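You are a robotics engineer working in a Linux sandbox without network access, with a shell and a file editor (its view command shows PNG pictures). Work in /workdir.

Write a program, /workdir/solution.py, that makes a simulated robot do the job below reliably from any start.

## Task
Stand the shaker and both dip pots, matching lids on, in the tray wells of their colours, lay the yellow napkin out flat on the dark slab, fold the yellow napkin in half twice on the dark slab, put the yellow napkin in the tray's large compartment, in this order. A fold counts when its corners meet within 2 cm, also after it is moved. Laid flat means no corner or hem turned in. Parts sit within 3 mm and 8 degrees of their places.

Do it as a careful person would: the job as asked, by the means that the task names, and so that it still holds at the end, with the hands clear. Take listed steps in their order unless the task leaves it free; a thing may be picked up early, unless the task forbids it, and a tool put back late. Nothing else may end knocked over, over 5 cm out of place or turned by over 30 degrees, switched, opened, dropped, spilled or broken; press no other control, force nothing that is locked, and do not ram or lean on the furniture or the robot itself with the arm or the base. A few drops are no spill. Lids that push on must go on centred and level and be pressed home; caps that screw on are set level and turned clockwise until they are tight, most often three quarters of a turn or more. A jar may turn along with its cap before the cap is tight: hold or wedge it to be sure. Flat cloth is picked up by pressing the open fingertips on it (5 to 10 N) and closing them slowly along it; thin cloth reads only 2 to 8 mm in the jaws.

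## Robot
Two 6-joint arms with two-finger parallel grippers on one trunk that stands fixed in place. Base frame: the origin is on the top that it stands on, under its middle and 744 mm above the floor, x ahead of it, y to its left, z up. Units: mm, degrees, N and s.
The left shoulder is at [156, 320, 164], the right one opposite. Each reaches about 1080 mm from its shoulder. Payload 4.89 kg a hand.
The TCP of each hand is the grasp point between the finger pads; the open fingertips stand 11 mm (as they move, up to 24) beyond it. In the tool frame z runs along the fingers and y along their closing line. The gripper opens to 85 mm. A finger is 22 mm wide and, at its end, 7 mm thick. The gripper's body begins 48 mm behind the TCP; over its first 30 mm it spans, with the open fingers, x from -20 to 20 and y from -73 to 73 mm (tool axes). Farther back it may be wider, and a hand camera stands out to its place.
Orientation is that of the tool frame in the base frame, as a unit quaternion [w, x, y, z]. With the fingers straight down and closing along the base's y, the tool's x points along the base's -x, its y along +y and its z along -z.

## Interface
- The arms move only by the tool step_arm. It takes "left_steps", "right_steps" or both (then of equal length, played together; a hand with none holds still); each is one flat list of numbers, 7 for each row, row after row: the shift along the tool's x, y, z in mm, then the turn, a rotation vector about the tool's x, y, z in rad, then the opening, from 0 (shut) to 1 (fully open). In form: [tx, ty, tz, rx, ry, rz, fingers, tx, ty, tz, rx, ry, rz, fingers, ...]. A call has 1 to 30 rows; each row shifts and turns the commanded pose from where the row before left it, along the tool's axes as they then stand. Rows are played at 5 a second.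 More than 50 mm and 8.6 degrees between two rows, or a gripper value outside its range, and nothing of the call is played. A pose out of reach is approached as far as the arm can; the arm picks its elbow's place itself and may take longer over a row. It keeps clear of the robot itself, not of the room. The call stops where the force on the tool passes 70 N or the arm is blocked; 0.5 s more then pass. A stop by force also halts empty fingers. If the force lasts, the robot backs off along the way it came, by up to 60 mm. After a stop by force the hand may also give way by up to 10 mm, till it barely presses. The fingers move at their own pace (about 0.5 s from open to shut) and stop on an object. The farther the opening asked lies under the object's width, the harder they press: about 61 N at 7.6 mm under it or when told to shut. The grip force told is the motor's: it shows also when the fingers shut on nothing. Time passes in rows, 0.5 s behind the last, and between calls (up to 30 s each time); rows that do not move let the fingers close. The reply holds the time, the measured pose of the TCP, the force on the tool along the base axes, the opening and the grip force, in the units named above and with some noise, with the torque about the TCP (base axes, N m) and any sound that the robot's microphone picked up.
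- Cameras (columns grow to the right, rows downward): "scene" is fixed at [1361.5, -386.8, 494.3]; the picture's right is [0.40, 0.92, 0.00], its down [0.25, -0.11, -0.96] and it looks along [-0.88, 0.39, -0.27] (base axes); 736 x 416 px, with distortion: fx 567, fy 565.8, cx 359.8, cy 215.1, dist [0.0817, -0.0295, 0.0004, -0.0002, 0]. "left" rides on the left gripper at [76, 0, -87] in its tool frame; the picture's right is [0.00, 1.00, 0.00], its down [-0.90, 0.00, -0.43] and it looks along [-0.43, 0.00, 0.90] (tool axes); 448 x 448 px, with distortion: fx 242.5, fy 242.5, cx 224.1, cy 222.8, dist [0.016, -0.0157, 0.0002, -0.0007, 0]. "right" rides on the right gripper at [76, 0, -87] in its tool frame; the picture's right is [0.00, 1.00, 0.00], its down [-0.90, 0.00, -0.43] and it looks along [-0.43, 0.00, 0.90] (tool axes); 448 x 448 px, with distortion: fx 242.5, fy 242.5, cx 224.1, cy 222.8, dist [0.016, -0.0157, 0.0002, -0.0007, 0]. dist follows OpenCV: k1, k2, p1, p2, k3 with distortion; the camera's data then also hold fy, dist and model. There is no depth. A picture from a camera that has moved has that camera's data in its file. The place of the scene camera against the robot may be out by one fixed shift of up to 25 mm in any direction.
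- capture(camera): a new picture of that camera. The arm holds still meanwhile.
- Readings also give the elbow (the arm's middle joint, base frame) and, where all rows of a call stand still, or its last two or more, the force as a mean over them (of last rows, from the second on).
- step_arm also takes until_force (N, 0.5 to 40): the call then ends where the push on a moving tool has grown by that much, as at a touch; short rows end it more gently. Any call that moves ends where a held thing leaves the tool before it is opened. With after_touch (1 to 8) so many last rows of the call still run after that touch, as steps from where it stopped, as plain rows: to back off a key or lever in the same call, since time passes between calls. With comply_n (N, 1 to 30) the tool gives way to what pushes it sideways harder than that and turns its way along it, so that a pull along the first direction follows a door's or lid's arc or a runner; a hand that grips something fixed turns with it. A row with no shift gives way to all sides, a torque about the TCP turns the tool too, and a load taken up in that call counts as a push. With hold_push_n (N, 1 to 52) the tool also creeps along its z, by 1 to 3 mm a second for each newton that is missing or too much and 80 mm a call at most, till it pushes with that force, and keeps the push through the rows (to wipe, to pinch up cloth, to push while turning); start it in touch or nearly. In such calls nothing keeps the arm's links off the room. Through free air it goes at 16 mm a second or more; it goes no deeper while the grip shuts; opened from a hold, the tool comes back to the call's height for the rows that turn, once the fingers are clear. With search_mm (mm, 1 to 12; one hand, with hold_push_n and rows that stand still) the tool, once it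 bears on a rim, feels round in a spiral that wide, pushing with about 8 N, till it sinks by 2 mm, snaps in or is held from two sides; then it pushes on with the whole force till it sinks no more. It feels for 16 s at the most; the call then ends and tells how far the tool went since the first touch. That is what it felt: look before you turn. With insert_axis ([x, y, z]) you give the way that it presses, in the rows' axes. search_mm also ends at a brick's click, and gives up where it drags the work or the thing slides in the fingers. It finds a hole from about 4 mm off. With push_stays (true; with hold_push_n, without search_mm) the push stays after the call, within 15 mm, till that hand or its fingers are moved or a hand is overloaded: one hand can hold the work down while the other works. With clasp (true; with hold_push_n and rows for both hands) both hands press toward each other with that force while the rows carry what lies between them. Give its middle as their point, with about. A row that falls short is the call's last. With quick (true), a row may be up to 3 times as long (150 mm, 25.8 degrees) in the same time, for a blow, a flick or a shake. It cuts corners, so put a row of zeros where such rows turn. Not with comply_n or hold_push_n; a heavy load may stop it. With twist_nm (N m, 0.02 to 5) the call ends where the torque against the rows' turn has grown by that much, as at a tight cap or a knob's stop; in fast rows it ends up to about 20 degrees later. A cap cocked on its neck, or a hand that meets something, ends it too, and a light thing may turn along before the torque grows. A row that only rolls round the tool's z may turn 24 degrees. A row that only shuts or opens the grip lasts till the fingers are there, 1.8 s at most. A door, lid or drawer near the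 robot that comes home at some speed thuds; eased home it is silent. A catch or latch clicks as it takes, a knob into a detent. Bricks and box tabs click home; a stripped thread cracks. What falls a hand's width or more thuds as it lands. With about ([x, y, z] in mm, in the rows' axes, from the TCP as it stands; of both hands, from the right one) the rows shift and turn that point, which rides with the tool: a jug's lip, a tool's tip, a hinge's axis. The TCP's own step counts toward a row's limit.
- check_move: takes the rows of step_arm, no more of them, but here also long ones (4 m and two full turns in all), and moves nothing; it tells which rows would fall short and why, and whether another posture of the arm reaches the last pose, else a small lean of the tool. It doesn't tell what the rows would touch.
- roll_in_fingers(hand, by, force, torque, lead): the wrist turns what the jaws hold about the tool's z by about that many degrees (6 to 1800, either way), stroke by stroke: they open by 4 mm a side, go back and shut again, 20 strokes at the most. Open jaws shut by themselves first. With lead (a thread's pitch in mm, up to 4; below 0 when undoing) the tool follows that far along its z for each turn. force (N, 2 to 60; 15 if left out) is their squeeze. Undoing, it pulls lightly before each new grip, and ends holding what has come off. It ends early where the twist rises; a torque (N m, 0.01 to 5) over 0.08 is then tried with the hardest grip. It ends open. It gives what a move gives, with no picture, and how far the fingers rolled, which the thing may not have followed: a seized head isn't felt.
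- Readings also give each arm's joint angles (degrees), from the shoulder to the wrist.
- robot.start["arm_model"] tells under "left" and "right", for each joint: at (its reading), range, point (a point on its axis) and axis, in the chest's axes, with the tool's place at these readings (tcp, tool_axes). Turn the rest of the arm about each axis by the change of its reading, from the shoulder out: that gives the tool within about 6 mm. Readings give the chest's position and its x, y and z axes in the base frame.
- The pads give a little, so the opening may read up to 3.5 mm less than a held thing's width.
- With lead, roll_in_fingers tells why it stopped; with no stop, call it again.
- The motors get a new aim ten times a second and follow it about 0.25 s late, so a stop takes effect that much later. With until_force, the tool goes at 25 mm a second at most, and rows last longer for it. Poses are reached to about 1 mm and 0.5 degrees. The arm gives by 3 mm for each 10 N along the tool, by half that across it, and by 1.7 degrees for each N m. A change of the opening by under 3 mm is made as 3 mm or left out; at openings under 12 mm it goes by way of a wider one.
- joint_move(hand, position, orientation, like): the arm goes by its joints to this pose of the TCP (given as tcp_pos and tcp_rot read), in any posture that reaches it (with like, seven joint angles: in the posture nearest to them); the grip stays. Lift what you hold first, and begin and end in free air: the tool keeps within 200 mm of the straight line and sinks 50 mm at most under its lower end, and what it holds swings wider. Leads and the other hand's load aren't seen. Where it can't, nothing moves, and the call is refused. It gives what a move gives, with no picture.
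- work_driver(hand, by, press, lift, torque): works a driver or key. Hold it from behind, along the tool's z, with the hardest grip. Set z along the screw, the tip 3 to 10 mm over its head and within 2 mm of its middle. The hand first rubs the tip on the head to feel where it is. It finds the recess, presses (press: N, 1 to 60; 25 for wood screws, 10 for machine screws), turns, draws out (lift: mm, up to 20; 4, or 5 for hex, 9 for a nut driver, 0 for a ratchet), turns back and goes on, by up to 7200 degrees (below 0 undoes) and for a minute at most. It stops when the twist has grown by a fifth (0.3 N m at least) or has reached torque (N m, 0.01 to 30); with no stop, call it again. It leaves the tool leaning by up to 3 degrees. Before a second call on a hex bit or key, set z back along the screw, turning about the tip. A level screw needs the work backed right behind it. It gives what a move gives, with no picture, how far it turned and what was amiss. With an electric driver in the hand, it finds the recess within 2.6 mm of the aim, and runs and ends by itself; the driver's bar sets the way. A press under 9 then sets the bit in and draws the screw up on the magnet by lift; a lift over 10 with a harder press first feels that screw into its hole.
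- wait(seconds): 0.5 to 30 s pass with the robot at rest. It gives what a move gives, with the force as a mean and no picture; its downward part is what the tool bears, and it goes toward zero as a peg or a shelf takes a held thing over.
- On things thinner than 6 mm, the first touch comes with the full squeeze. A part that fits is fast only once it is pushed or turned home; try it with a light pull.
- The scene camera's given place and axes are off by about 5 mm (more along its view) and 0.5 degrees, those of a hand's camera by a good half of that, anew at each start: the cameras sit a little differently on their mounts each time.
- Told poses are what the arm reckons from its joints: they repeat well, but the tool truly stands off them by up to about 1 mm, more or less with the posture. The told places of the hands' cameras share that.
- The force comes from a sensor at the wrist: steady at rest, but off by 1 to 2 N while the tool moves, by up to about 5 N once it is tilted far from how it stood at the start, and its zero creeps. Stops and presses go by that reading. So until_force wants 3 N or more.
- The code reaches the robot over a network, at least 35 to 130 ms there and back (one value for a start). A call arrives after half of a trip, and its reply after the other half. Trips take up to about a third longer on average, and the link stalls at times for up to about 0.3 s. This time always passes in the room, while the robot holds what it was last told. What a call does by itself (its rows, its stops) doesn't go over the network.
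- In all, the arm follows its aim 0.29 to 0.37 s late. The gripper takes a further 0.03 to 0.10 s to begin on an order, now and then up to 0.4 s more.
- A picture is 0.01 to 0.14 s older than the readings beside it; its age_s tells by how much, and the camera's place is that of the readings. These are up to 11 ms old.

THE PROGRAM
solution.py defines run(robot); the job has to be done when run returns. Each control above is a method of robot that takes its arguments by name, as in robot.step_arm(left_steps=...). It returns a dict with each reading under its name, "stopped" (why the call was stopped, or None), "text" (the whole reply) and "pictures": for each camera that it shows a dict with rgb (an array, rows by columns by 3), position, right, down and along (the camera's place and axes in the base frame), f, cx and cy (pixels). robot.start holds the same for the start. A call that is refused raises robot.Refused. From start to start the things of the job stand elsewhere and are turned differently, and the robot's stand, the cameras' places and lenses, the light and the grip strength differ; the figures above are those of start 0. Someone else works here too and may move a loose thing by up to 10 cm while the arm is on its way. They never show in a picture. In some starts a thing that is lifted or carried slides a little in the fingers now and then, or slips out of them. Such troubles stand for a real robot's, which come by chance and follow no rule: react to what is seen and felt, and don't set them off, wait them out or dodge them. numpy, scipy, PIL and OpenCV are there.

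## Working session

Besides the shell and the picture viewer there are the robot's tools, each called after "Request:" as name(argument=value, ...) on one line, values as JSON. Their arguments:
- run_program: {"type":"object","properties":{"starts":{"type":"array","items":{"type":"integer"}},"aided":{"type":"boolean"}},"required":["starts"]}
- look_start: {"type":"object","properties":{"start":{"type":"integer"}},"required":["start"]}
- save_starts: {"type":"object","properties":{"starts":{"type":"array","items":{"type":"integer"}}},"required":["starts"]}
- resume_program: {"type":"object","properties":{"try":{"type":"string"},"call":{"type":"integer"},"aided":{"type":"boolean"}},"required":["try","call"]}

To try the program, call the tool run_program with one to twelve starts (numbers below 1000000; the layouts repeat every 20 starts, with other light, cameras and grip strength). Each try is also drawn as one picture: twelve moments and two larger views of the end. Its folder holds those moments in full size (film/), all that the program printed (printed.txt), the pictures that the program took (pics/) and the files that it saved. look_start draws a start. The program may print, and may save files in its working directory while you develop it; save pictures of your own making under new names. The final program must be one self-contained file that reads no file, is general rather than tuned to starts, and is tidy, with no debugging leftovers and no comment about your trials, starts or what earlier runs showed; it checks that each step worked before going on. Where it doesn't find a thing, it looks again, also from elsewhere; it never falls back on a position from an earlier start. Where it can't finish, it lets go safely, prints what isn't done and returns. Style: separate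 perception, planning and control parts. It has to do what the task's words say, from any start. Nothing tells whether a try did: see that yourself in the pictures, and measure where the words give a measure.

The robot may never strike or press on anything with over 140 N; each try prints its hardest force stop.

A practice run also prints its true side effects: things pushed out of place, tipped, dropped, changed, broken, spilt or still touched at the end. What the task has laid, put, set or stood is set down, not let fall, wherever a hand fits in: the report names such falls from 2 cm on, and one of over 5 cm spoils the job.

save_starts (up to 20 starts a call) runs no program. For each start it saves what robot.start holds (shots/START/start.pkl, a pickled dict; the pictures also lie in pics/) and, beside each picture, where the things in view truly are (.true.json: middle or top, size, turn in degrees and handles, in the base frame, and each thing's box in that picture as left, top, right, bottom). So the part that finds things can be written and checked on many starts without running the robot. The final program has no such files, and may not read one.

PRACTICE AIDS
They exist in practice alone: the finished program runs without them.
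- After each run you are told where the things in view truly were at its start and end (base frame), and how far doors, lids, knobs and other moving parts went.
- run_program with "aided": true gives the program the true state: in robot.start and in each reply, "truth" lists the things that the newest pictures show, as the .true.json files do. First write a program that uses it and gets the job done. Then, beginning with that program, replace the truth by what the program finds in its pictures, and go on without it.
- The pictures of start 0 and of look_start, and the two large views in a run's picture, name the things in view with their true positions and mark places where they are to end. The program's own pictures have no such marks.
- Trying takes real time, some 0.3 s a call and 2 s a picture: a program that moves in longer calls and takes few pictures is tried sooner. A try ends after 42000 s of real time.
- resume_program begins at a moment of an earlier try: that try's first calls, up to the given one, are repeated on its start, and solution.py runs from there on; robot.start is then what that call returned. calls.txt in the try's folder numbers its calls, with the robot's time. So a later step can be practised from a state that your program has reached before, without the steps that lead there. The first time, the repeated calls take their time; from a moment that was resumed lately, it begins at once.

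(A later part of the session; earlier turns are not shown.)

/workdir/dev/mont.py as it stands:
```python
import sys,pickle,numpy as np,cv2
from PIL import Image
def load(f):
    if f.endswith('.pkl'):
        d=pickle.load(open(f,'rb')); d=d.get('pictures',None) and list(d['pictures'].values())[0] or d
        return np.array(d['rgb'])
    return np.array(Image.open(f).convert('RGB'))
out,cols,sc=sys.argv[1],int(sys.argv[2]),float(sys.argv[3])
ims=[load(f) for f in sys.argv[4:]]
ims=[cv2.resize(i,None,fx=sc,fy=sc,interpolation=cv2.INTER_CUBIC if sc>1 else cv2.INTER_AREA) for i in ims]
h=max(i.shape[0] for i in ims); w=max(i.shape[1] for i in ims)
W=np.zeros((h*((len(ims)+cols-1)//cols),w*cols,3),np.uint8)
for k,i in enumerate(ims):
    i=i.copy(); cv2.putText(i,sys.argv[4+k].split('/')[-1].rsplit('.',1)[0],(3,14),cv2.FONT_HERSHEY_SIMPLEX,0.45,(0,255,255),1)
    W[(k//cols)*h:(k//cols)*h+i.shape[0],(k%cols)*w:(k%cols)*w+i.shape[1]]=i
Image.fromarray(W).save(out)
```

Request:
run_program(starts=[9,29,49,69,89,109,129,149,169,189,209,229], aided=true)

```text
start 9: the program ran to its end; ended at 11 s after 8 calls; force stops 0; side effects: none; picture: runs/012_start9/film.png
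truly, at the start (base frame, mm): bamboo tasting tray middle [323.0, 432.0, 1.0], turned -102.0 degrees; salsa pot middle [409.0, -265.0, 12.0], turned -143.0 degrees; salsa pot lid middle [321.0, -407.0, 4.0], turned 134.0 degrees; guacamole pot middle [431.0, -389.0, 12.0], turned 157.0 degrees; guacamole pot lid middle [156.0, -314.0, 4.0], turned 41.0 degrees; pepper shaker middle [313.0, -288.0, 21.0], turned 127.0 degrees; yellow napkin middle [323.0, 13.0, -4.0], its own corners [[328.0, 116.0, -9.0], [461.0, 162.0, -9.0], [391.0, 68.0, -7.0], [277.0, -161.0, -8.0]], 43% lying open; dark slab top [313.0, 25.0, -10.0], turned -96.0 degrees; tray's large compartment top [278.0, 441.0, -3.0], turned -102.0 degrees
truly, at the end (base frame, mm): bamboo tasting tray middle [323.0, 432.0, 1.0], turned -102.0 degrees; salsa pot middle [409.0, -265.0, 12.0], turned -143.0 degrees; salsa pot lid middle [321.0, -407.0, 4.0], turned 134.0 degrees; guacamole pot middle [431.0, -389.0, 12.0], turned 157.0 degrees; guacamole pot lid middle [156.0, -314.0, 4.0], turned 41.0 degrees; pepper shaker middle [313.0, -288.0, 21.0], turned 127.0 degrees; yellow napkin middle [322.0, 13.0, -4.0], its own corners [[328.0, 115.0, -9.0], [460.0, 162.0, -9.0], [391.0, 68.0, -6.0], [278.0, -160.0, -8.0]], 43% lying open; dark slab top [313.0, 25.0, -10.0], turned -96.0 degrees; tray's large compartment top [278.0, 441.0, -3.0], turned -102.0 degrees

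start 29: the program ran to its end; ended at 12 s after 8 calls; force stops 0; side effects: tt napkin is still touched; picture: runs/012_start29/film.png
truly, at the start (base frame, mm): bamboo tasting tray middle [323.0, 432.0, 1.0], turned -102.0 degrees; salsa pot middle [409.0, -265.0, 12.0], turned -143.0 degrees; salsa pot lid middle [322.0, -407.0, 4.0], turned 134.0 degrees; guacamole pot middle [431.0, -389.0, 12.0], turned 157.0 degrees; guacamole pot lid middle [156.0, -314.0, 4.0], turned 41.0 degrees; pepper shaker middle [313.0, -288.0, 21.0], turned 127.0 degrees; yellow napkin middle [323.0, 13.0, -4.0], its own corners [[328.0, 116.0, -9.0], [461.0, 163.0, -9.0], [391.0, 68.0, -7.0], [277.0, -161.0, -8.0]], 43% lying open; dark slab top [313.0, 25.0, -10.0], turned -96.0 degrees; tray's large compartment top [278.0, 441.0, -3.0], turned -102.0 degrees
truly, at the end (base frame, mm): bamboo tasting tray middle [323.0, 432.0, 1.0], turned -102.0 degrees; salsa pot middle [409.0, -265.0, 12.0], turned -143.0 degrees; salsa pot lid middle [322.0, -407.0, 4.0], turned 134.0 degrees; guacamole pot middle [431.0, -389.0, 12.0], turned 157.0 degrees; guacamole pot lid middle [156.0, -314.0, 4.0], turned 41.0 degrees; pepper shaker middle [313.0, -288.0, 21.0], turned 127.0 degrees; yellow napkin middle [322.0, 16.0, -3.0], its own corners [[341.0, 108.0, -9.0], [459.0, 164.0, -9.0], [377.0, 79.0, -5.0], [280.0, -157.0, -8.0]], 40% lying open; dark slab top [313.0, 25.0, -10.0], turned -96.0 degrees; tray's large compartment top [278.0, 441.0, -3.0], turned -102.0 degrees

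start 49: the program ran to its end; ended at 13 s after 8 calls; force stops 0; side effects: none; picture: runs/012_start49/film.png
truly, at the start (base frame, mm): bamboo tasting tray middle [323.0, 432.0, 1.0], turned -102.0 degrees; salsa pot middle [409.0, -265.0, 12.0], turned -143.0 degrees; salsa pot lid middle [321.0, -407.0, 4.0], turned 134.0 degrees; guacamole pot middle [431.0, -389.0, 12.0], turned 157.0 degrees; guacamole pot lid middle [156.0, -314.0, 4.0], turned 41.0 degrees; pepper shaker middle [313.0, -288.0, 21.0], turned 127.0 degrees; yellow napkin middle [323.0, 13.0, -4.0], its own corners [[328.0, 116.0, -9.0], [461.0, 162.0, -9.0], [391.0, 68.0, -7.0], [277.0, -161.0, -8.0]], 43% lying open; dark slab top [313.0, 25.0, -10.0], turned -96.0 degrees; tray's large compartment top [278.0, 441.0, -3.0], turned -102.0 degrees
truly, at the end (base frame, mm): bamboo tasting tray middle [323.0, 432.0, 1.0], turned -102.0 degrees; salsa pot middle [409.0, -265.0, 12.0], turned -143.0 degrees; salsa pot lid middle [321.0, -407.0, 4.0], turned 134.0 degrees; guacamole pot middle [431.0, -389.0, 12.0], turned 157.0 degrees; guacamole pot lid middle [156.0, -314.0, 4.0], turned 41.0 degrees; pepper shaker middle [313.0, -288.0, 21.0], turned 127.0 degrees; yellow napkin middle [322.0, 13.0, -3.0], its own corners [[328.0, 115.0, -9.0], [460.0, 162.0, -9.0], [390.0, 68.0, -6.0], [278.0, -159.0, -8.0]], 43% lying open; dark slab top [313.0, 25.0, -10.0], turned -96.0 degrees; tray's large compartment top [278.0, 441.0, -3.0], turned -102.0 degrees

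start 69: the program ran to its end; ended at 11 s after 8 calls; force stops 0; side effects: none; picture: runs/012_start69/film.png
truly, at the start (base frame, mm): bamboo tasting tray middle [323.0, 432.0, 1.0], turned -102.0 degrees; salsa pot middle [409.0, -265.0, 12.0], turned -143.0 degrees; salsa pot lid middle [322.0, -407.0, 4.0], turned 134.0 degrees; guacamole pot middle [431.0, -389.0, 12.0], turned 157.0 degrees; guacamole pot lid middle [156.0, -314.0, 4.0], turned 41.0 degrees; pepper shaker middle [313.0, -288.0, 21.0], turned 127.0 degrees; yellow napkin middle [323.0, 13.0, -4.0], its own corners [[328.0, 116.0, -9.0], [461.0, 163.0, -9.0], [391.0, 68.0, -7.0], [277.0, -161.0, -8.0]], 43% lying open; dark slab top [313.0, 25.0, -10.0], turned -96.0 degrees; tray's large compartment top [278.0, 441.0, -3.0], turned -102.0 degrees
truly, at the end (base frame, mm): bamboo tasting tray middle [323.0, 432.0, 1.0], turned -102.0 degrees; salsa pot middle [409.0, -265.0, 12.0], turned -143.0 degrees; salsa pot lid middle [322.0, -407.0, 4.0], turned 134.0 degrees; guacamole pot middle [431.0, -389.0, 12.0], turned 157.0 degrees; guacamole pot lid middle [156.0, -314.0, 4.0], turned 41.0 degrees; pepper shaker middle [313.0, -288.0, 21.0], turned 127.0 degrees; yellow napkin middle [322.0, 14.0, -4.0], its own corners [[327.0, 116.0, -9.0], [460.0, 162.0, -9.0], [387.0, 71.0, -6.0], [278.0, -159.0, -8.0]], 43% lying open; dark slab top [313.0, 25.0, -10.0], turned -96.0 degrees; tray's large compartment top [278.0, 441.0, -3.0], turned -102.0 degrees

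start 89: the program ran to its end; ended at 97 s after 48 calls; force stops 0; side effects: none; picture: runs/012_start89/film.png
truly, at the start (base frame, mm): bamboo tasting tray middle [323.0, 432.0, 1.0], turned -102.0 degrees; salsa pot middle [409.0, -265.0, 12.0], turned -143.0 degrees; salsa pot lid middle [321.0, -407.0, 4.0], turned 134.0 degrees; guacamole pot middle [431.0, -389.0, 12.0], turned 157.0 degrees; guacamole pot lid middle [156.0, -314.0, 4.0], turned 41.0 degrees; pepper shaker middle [313.0, -288.0, 21.0], turned 127.0 degrees; yellow napkin middle [323.0, 13.0, -4.0], its own corners [[328.0, 116.0, -9.0], [461.0, 162.0, -9.0], [391.0, 68.0, -7.0], [277.0, -161.0, -8.0]], 43% lying open; dark slab top [313.0, 25.0, -10.0], turned -96.0 degrees; tray's large compartment top [278.0, 441.0, -3.0], turned -102.0 degrees
truly, at the end (base frame, mm): bamboo tasting tray middle [323.0, 432.0, 1.0], turned -102.0 degrees; salsa pot middle [409.0, -265.0, 12.0], turned -143.0 degrees; salsa pot lid middle [321.0, -407.0, 4.0], turned 134.0 degrees; guacamole pot middle [431.0, -389.0, 12.0], turned 157.0 degrees; guacamole pot lid middle [156.0, -314.0, 4.0], turned 41.0 degrees; pepper shaker middle [313.0, -288.0, 21.0], turned 127.0 degrees; yellow napkin middle [326.0, 40.0, -4.0], its own corners [[469.0, 194.0, -9.0], [257.0, 178.0, -9.0], [192.0, -124.0, 0.0], [491.0, -103.0, -5.0]], 82% lying open; dark slab top [313.0, 25.0, -10.0], turned -96.0 degrees; tray's large compartment top [278.0, 441.0, -3.0], turned -102.0 degrees

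start 109: the program ran to its end; ended at 95 s after 48 calls; force stops 0; side effects: none; picture: runs/012_start109/film.png
truly, at the start (base frame, mm): bamboo tasting tray middle [323.0, 432.0, 1.0], turned -102.0 degrees; salsa pot middle [409.0, -265.0, 12.0], turned -143.0 degrees; salsa pot lid middle [322.0, -407.0, 4.0], turned 134.0 degrees; guacamole pot middle [431.0, -389.0, 12.0], turned 157.0 degrees; guacamole pot lid middle [156.0, -314.0, 4.0], turned 41.0 degrees; pepper shaker middle [313.0, -288.0, 21.0], turned 127.0 degrees; yellow napkin middle [323.0, 13.0, -4.0], its own corners [[328.0, 116.0, -9.0], [461.0, 163.0, -9.0], [391.0, 68.0, -7.0], [277.0, -161.0, -8.0]], 43% lying open; dark slab top [313.0, 25.0, -10.0], turned -96.0 degrees; tray's large compartment top [278.0, 441.0, -3.0], turned -102.0 degrees
truly, at the end (base frame, mm): bamboo tasting tray middle [323.0, 432.0, 1.0], turned -102.0 degrees; salsa pot middle [409.0, -265.0, 12.0], turned -143.0 degrees; salsa pot lid middle [322.0, -407.0, 4.0], turned 134.0 degrees; guacamole pot middle [431.0, -389.0, 12.0], turned 157.0 degrees; guacamole pot lid middle [156.0, -314.0, 4.0], turned 41.0 degrees; pepper shaker middle [313.0, -288.0, 21.0], turned 127.0 degrees; yellow napkin middle [348.0, 29.0, -7.0], its own corners [[470.0, 166.0, -9.0], [215.0, 184.0, -5.0], [183.0, -126.0, -9.0], [500.0, -114.0, -9.0]], 88% lying open; dark slab top [313.0, 25.0, -10.0], turned -96.0 degrees; tray's large compartment top [278.0, 441.0, -3.0], turned -102.0 degrees

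start 129: the program ran to its end; ended at 11 s after 8 calls; force stops 0; side effects: none; picture: runs/012_start129/film.png
truly, at the start (base frame, mm): bamboo tasting tray middle [323.0, 432.0, 1.0], turned -102.0 degrees; salsa pot middle [409.0, -265.0, 12.0], turned -143.0 degrees; salsa pot lid middle [321.0, -407.0, 4.0], turned 134.0 degrees; guacamole pot middle [431.0, -389.0, 12.0], turned 157.0 degrees; guacamole pot lid middle [156.0, -314.0, 4.0], turned 41.0 degrees; pepper shaker middle [313.0, -288.0, 21.0], turned 127.0 degrees; yellow napkin middle [323.0, 13.0, -4.0], its own corners [[328.0, 116.0, -9.0], [461.0, 162.0, -9.0], [391.0, 68.0, -7.0], [277.0, -161.0, -8.0]], 43% lying open; dark slab top [313.0, 25.0, -10.0], turned -96.0 degrees; tray's large compartment top [278.0, 441.0, -3.0], turned -102.0 degrees
truly, at the end (base frame, mm): bamboo tasting tray middle [323.0, 432.0, 1.0], turned -102.0 degrees; salsa pot middle [409.0, -265.0, 12.0], turned -143.0 degrees; salsa pot lid middle [321.0, -407.0, 4.0], turned 134.0 degrees; guacamole pot middle [431.0, -389.0, 12.0], turned 157.0 degrees; guacamole pot lid middle [156.0, -314.0, 4.0], turned 41.0 degrees; pepper shaker middle [313.0, -288.0, 21.0], turned 127.0 degrees; yellow napkin middle [323.0, 13.0, -4.0], its own corners [[328.0, 116.0, -9.0], [460.0, 162.0, -9.0], [391.0, 68.0, -7.0], [277.0, -161.0, -9.0]], 43% lying open; dark slab top [313.0, 25.0, -10.0], turned -96.0 degrees; tray's large compartment top [278.0, 441.0, -3.0], turned -102.0 degrees

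start 149: the program ran to its end; ended at 14 s after 8 calls; force stops 0; side effects: none; picture: runs/012_start149/film.png
truly, at the start (base frame, mm): bamboo tasting tray middle [323.0, 432.0, 1.0], turned -102.0 degrees; salsa pot middle [409.0, -265.0, 12.0], turned -143.0 degrees; salsa pot lid middle [321.0, -407.0, 4.0], turned 134.0 degrees; guacamole pot middle [431.0, -389.0, 12.0], turned 157.0 degrees; guacamole pot lid middle [156.0, -314.0, 4.0], turned 41.0 degrees; pepper shaker middle [313.0, -288.0, 21.0], turned 127.0 degrees; yellow napkin middle [323.0, 13.0, -4.0], its own corners [[328.0, 116.0, -9.0], [461.0, 162.0, -9.0], [391.0, 68.0, -7.0], [277.0, -161.0, -8.0]], 43% lying open; dark slab top [313.0, 25.0, -10.0], turned -96.0 degrees; tray's large compartment top [278.0, 441.0, -3.0], turned -102.0 degrees
truly, at the end (base frame, mm): bamboo tasting tray middle [323.0, 432.0, 1.0], turned -102.0 degrees; salsa pot middle [409.0, -265.0, 12.0], turned -143.0 degrees; salsa pot lid middle [321.0, -407.0, 4.0], turned 134.0 degrees; guacamole pot middle [431.0, -389.0, 12.0], turned 157.0 degrees; guacamole pot lid middle [156.0, -314.0, 4.0], turned 41.0 degrees; pepper shaker middle [313.0, -288.0, 21.0], turned 127.0 degrees; yellow napkin middle [318.0, 7.0, -4.0], its own corners [[321.0, 108.0, -9.0], [452.0, 156.0, -9.0], [386.0, 60.0, -7.0], [280.0, -161.0, -8.0]], 43% lying open; dark slab top [313.0, 25.0, -10.0], turned -96.0 degrees; tray's large compartment top [278.0, 441.0, -3.0], turned -102.0 degrees

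start 169: the program ran to its end; ended at 17 s after 8 calls; force stops 0; side effects: none; picture: runs/012_start169/film.png
truly, at the start (base frame, mm): bamboo tasting tray middle [323.0, 432.0, 1.0], turned -102.0 degrees; salsa pot middle [409.0, -265.0, 12.0], turned -143.0 degrees; salsa pot lid middle [322.0, -407.0, 4.0], turned 134.0 degrees; guacamole pot middle [431.0, -389.0, 12.0], turned 157.0 degrees; guacamole pot lid middle [156.0, -314.0, 4.0], turned 41.0 degrees; pepper shaker middle [313.0, -288.0, 21.0], turned 127.0 degrees; yellow napkin middle [323.0, 13.0, -4.0], its own corners [[328.0, 116.0, -9.0], [461.0, 163.0, -9.0], [391.0, 68.0, -7.0], [277.0, -161.0, -8.0]], 43% lying open; dark slab top [313.0, 25.0, -10.0], turned -96.0 degrees; tray's large compartment top [278.0, 441.0, -3.0], turned -102.0 degrees
truly, at the end (base frame, mm): bamboo tasting tray middle [323.0, 432.0, 1.0], turned -102.0 degrees; salsa pot middle [409.0, -265.0, 12.0], turned -143.0 degrees; salsa pot lid middle [322.0, -407.0, 4.0], turned 134.0 degrees; guacamole pot middle [431.0, -389.0, 12.0], turned 157.0 degrees; guacamole pot lid middle [156.0, -314.0, 4.0], turned 41.0 degrees; pepper shaker middle [313.0, -288.0, 21.0], turned 127.0 degrees; yellow napkin middle [317.0, 13.0, -3.0], its own corners [[320.0, 116.0, -9.0], [450.0, 163.0, -8.0], [373.0, 70.0, -6.0], [278.0, -158.0, -8.0]], 43% lying open; dark slab top [313.0, 25.0, -10.0], turned -96.0 degrees; tray's large compartment top [278.0, 441.0, -3.0], turned -102.0 degrees

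start 189: the program ran to its end; ended at 102 s after 48 calls; force stops 0; side effects: none; picture: runs/012_start189/film.png
truly, at the start (base frame, mm): bamboo tasting tray middle [323.0, 432.0, 1.0], turned -102.0 degrees; salsa pot middle [409.0, -265.0, 12.0], turned -143.0 degrees; salsa pot lid middle [321.0, -407.0, 4.0], turned 134.0 degrees; guacamole pot middle [431.0, -389.0, 12.0], turned 157.0 degrees; guacamole pot lid middle [156.0, -314.0, 4.0], turned 41.0 degrees; pepper shaker middle [313.0, -288.0, 21.0], turned 127.0 degrees; yellow napkin middle [323.0, 13.0, -4.0], its own corners [[328.0, 116.0, -9.0], [461.0, 162.0, -9.0], [391.0, 68.0, -7.0], [277.0, -161.0, -8.0]], 43% lying open; dark slab top [313.0, 25.0, -10.0], turned -96.0 degrees; tray's large compartment top [278.0, 441.0, -3.0], turned -102.0 degrees
truly, at the end (base frame, mm): bamboo tasting tray middle [323.0, 432.0, 1.0], turned -102.0 degrees; salsa pot middle [409.0, -265.0, 12.0], turned -143.0 degrees; salsa pot lid middle [321.0, -407.0, 4.0], turned 134.0 degrees; guacamole pot middle [431.0, -389.0, 12.0], turned 157.0 degrees; guacamole pot lid middle [156.0, -314.0, 4.0], turned 41.0 degrees; pepper shaker middle [313.0, -288.0, 21.0], turned 127.0 degrees; yellow napkin middle [347.0, 4.0, -4.0], its own corners [[486.0, 124.0, -9.0], [206.0, 133.0, 3.0], [229.0, -113.0, -4.0], [448.0, -78.0, -9.0]], 64% lying open; dark slab top [313.0, 25.0, -10.0], turned -96.0 degrees; tray's large compartment top [278.0, 441.0, -3.0], turned -102.0 degrees

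start 209: the program ran to its end; ended at 17 s after 8 calls; force stops 0; side effects: none; picture: runs/012_start209/film.png
truly, at the start (base frame, mm): bamboo tasting tray middle [323.0, 432.0, 1.0], turned -102.0 degrees; salsa pot middle [409.0, -265.0, 12.0], turned -143.0 degrees; salsa pot lid middle [322.0, -407.0, 4.0], turned 134.0 degrees; guacamole pot middle [431.0, -389.0, 12.0], turned 157.0 degrees; guacamole pot lid middle [156.0, -314.0, 4.0], turned 41.0 degrees; pepper shaker middle [313.0, -288.0, 21.0], turned 127.0 degrees; yellow napkin middle [323.0, 13.0, -4.0], its own corners [[328.0, 116.0, -9.0], [461.0, 163.0, -9.0], [391.0, 68.0, -7.0], [277.0, -161.0, -8.0]], 43% lying open; dark slab top [313.0, 25.0, -10.0], turned -96.0 degrees; tray's large compartment top [278.0, 441.0, -3.0], turned -102.0 degrees
truly, at the end (base frame, mm): bamboo tasting tray middle [323.0, 432.0, 1.0], turned -102.0 degrees; salsa pot middle [409.0, -265.0, 12.0], turned -143.0 degrees; salsa pot lid middle [322.0, -407.0, 4.0], turned 134.0 degrees; guacamole pot middle [431.0, -389.0, 12.0], turned 157.0 degrees; guacamole pot lid middle [156.0, -314.0, 4.0], turned 41.0 degrees; pepper shaker middle [313.0, -288.0, 21.0], turned 127.0 degrees; yellow napkin middle [323.0, 13.0, -4.0], its own corners [[329.0, 115.0, -9.0], [460.0, 162.0, -9.0], [387.0, 69.0, -6.0], [277.0, -161.0, -8.0]], 43% lying open; dark slab top [313.0, 25.0, -10.0], turned -96.0 degrees; tray's large compartment top [278.0, 441.0, -3.0], turned -102.0 degrees

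start 229: the program ran to its end; ended at 17 s after 8 calls; force stops 0; side effects: none; picture: runs/012_start229/film.png
truly, at the start (base frame, mm): bamboo tasting tray middle [323.0, 432.0, 1.0], turned -102.0 degrees; salsa pot middle [409.0, -265.0, 12.0], turned -143.0 degrees; salsa pot lid middle [321.0, -407.0, 4.0], turned 134.0 degrees; guacamole pot middle [431.0, -389.0, 12.0], turned 157.0 degrees; guacamole pot lid middle [156.0, -314.0, 4.0], turned 41.0 degrees; pepper shaker middle [313.0, -288.0, 21.0], turned 127.0 degrees; yellow napkin middle [323.0, 13.0, -4.0], its own corners [[328.0, 116.0, -9.0], [461.0, 162.0, -9.0], [391.0, 68.0, -7.0], [277.0, -161.0, -8.0]], 43% lying open; dark slab top [313.0, 25.0, -10.0], turned -96.0 degrees; tray's large compartment top [278.0, 441.0, -3.0], turned -102.0 degrees
truly, at the end (base frame, mm): bamboo tasting tray middle [323.0, 432.0, 1.0], turned -102.0 degrees; salsa pot middle [409.0, -265.0, 12.0], turned -143.0 degrees; salsa pot lid middle [321.0, -407.0, 4.0], turned 134.0 degrees; guacamole pot middle [431.0, -389.0, 12.0], turned 157.0 degrees; guacamole pot lid middle [156.0, -314.0, 4.0], turned 41.0 degrees; pepper shaker middle [313.0, -288.0, 21.0], turned 127.0 degrees; yellow napkin middle [321.0, 11.0, -5.0], its own corners [[324.0, 111.0, -9.0], [456.0, 159.0, -9.0], [388.0, 64.0, -7.0], [277.0, -161.0, -8.0]], 43% lying open; dark slab top [313.0, 25.0, -10.0], turned -96.0 degrees; tray's large compartment top [278.0, 441.0, -3.0], turned -102.0 degrees
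```

```bash
cd /workdir && for s in 9 29 49 69 89 109 129 149 169 189 209 229; do echo -n "$s "; grep -E "^pinch|^c1|^t[12]" runs/012_start$s/log.txt | sed -E 's/\[\[.*\]\]//; s/pinch //; s/[(),]//g; s/(left|right)//' | tr '\n' ' ' | cut -c1-260; echo; done; python3 dev/mont.py /tmp/m.png 6 0.55 $(ls runs/012_start*/t1.png) $(ls runs/012_start*/t2.png); ls runs/012_start*/t[12].png | tr '\n' ' '
```

```text
9 c2'A' 15 10 38 3 ['' 0.0 46.7 28.5] 

29 c2'A' 22 14 38 5 ['' 4.1 27.3 25.0] 

49 c2'A' 22 14 38 2 ['' 0.0 70.7 29.0] 

69 c2'A' 22 14 28 3 ['' 0.0 40.3 28.1] 

89 c2'B' 16 8 38 5 ['' 2.0 12.5 25.4] c1 moved [ 3. -5.] c1 ['' 2.0 13.2 24.7] t1  top 40.0 open 0.82 {} second ['' 2.0 13.1 25.0] second ['' 1.6 48.8 23.9] t2  top 20.0 open 0.82 {} 

109 c2'B' 22 14 38 5 ['' 1.9 14.7 25.6] c1 moved [ 4. -1.] c1 ['' 1.9 14.0 23.6] t1  top 14.0 open 0.83 {} second ['' 2.3 11.0 23.9] second ['' 1.9 40.8 24.4] t2  top 13.0 open 0.88 {} 

129 c2'B' 22 14 38 2 ['' 0.0 64.7 29.3] 

149 c2'B' 22 14 28 3 ['' 0.0 50.1 26.9] 

169 c2'D' 0 26 38 3 ['' 0.0 0.1 25.6] 

189 c2'X' 48 0 32 3 ['' 1.9 8.8 25.5] c1 moved [-1.  1.] c1 ['' 1.6 19.4 24.3] t1  top 24.0 open 0.57 {} second ['' 1.9 47.9 24.7] second ['' 1.6 8.3 24.6] t2  top 22.0 open 0.64 {} 

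209 c2'A' 22 14 22 4 ['' 0.0 56.7 26.5] 

229 c2'B' 22 14 22 4 ['' 0.0 70.7 26.1] 

runs/012_start109/t1.png runs/012_start109/t2.png runs/012_start189/t1.png runs/012_start189/t2.png runs/012_start89/t1.png runs/012_start89/t2.png 
```

View /tmp/m.png

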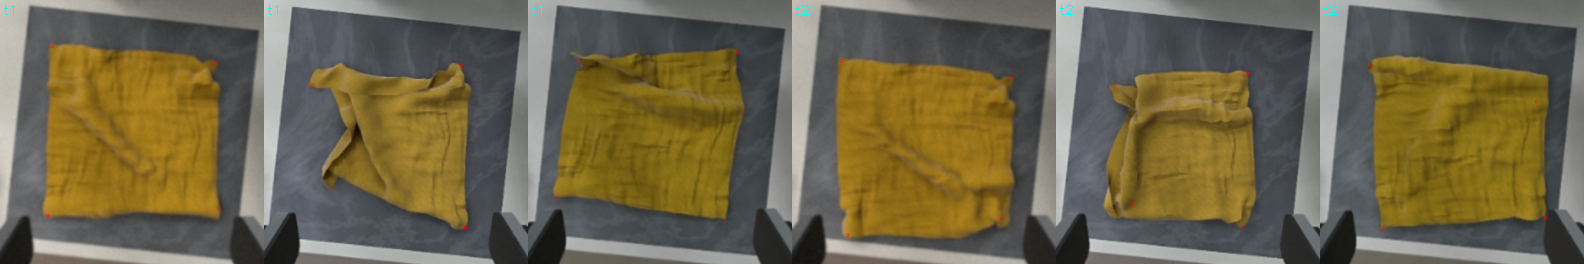

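```bash
cd /workdir
ls runs/012_start89/film; python3 dev/mont.py /tmp/m.png 3 0.75 $(ls runs/012_start89/film/* | sed -n '4,5p;9,11p') runs/012_start109/film/$(ls runs/012_start109/film | sed -n 10p)
```

```text
00_0s.png
01_7s.png
02_24s.png
03_34s.png
04_39s.png
05_49s.png
06_57s.png
07_69s.png
08_75s.png
09_81s.png
10_97s.png
11_97s.png
```

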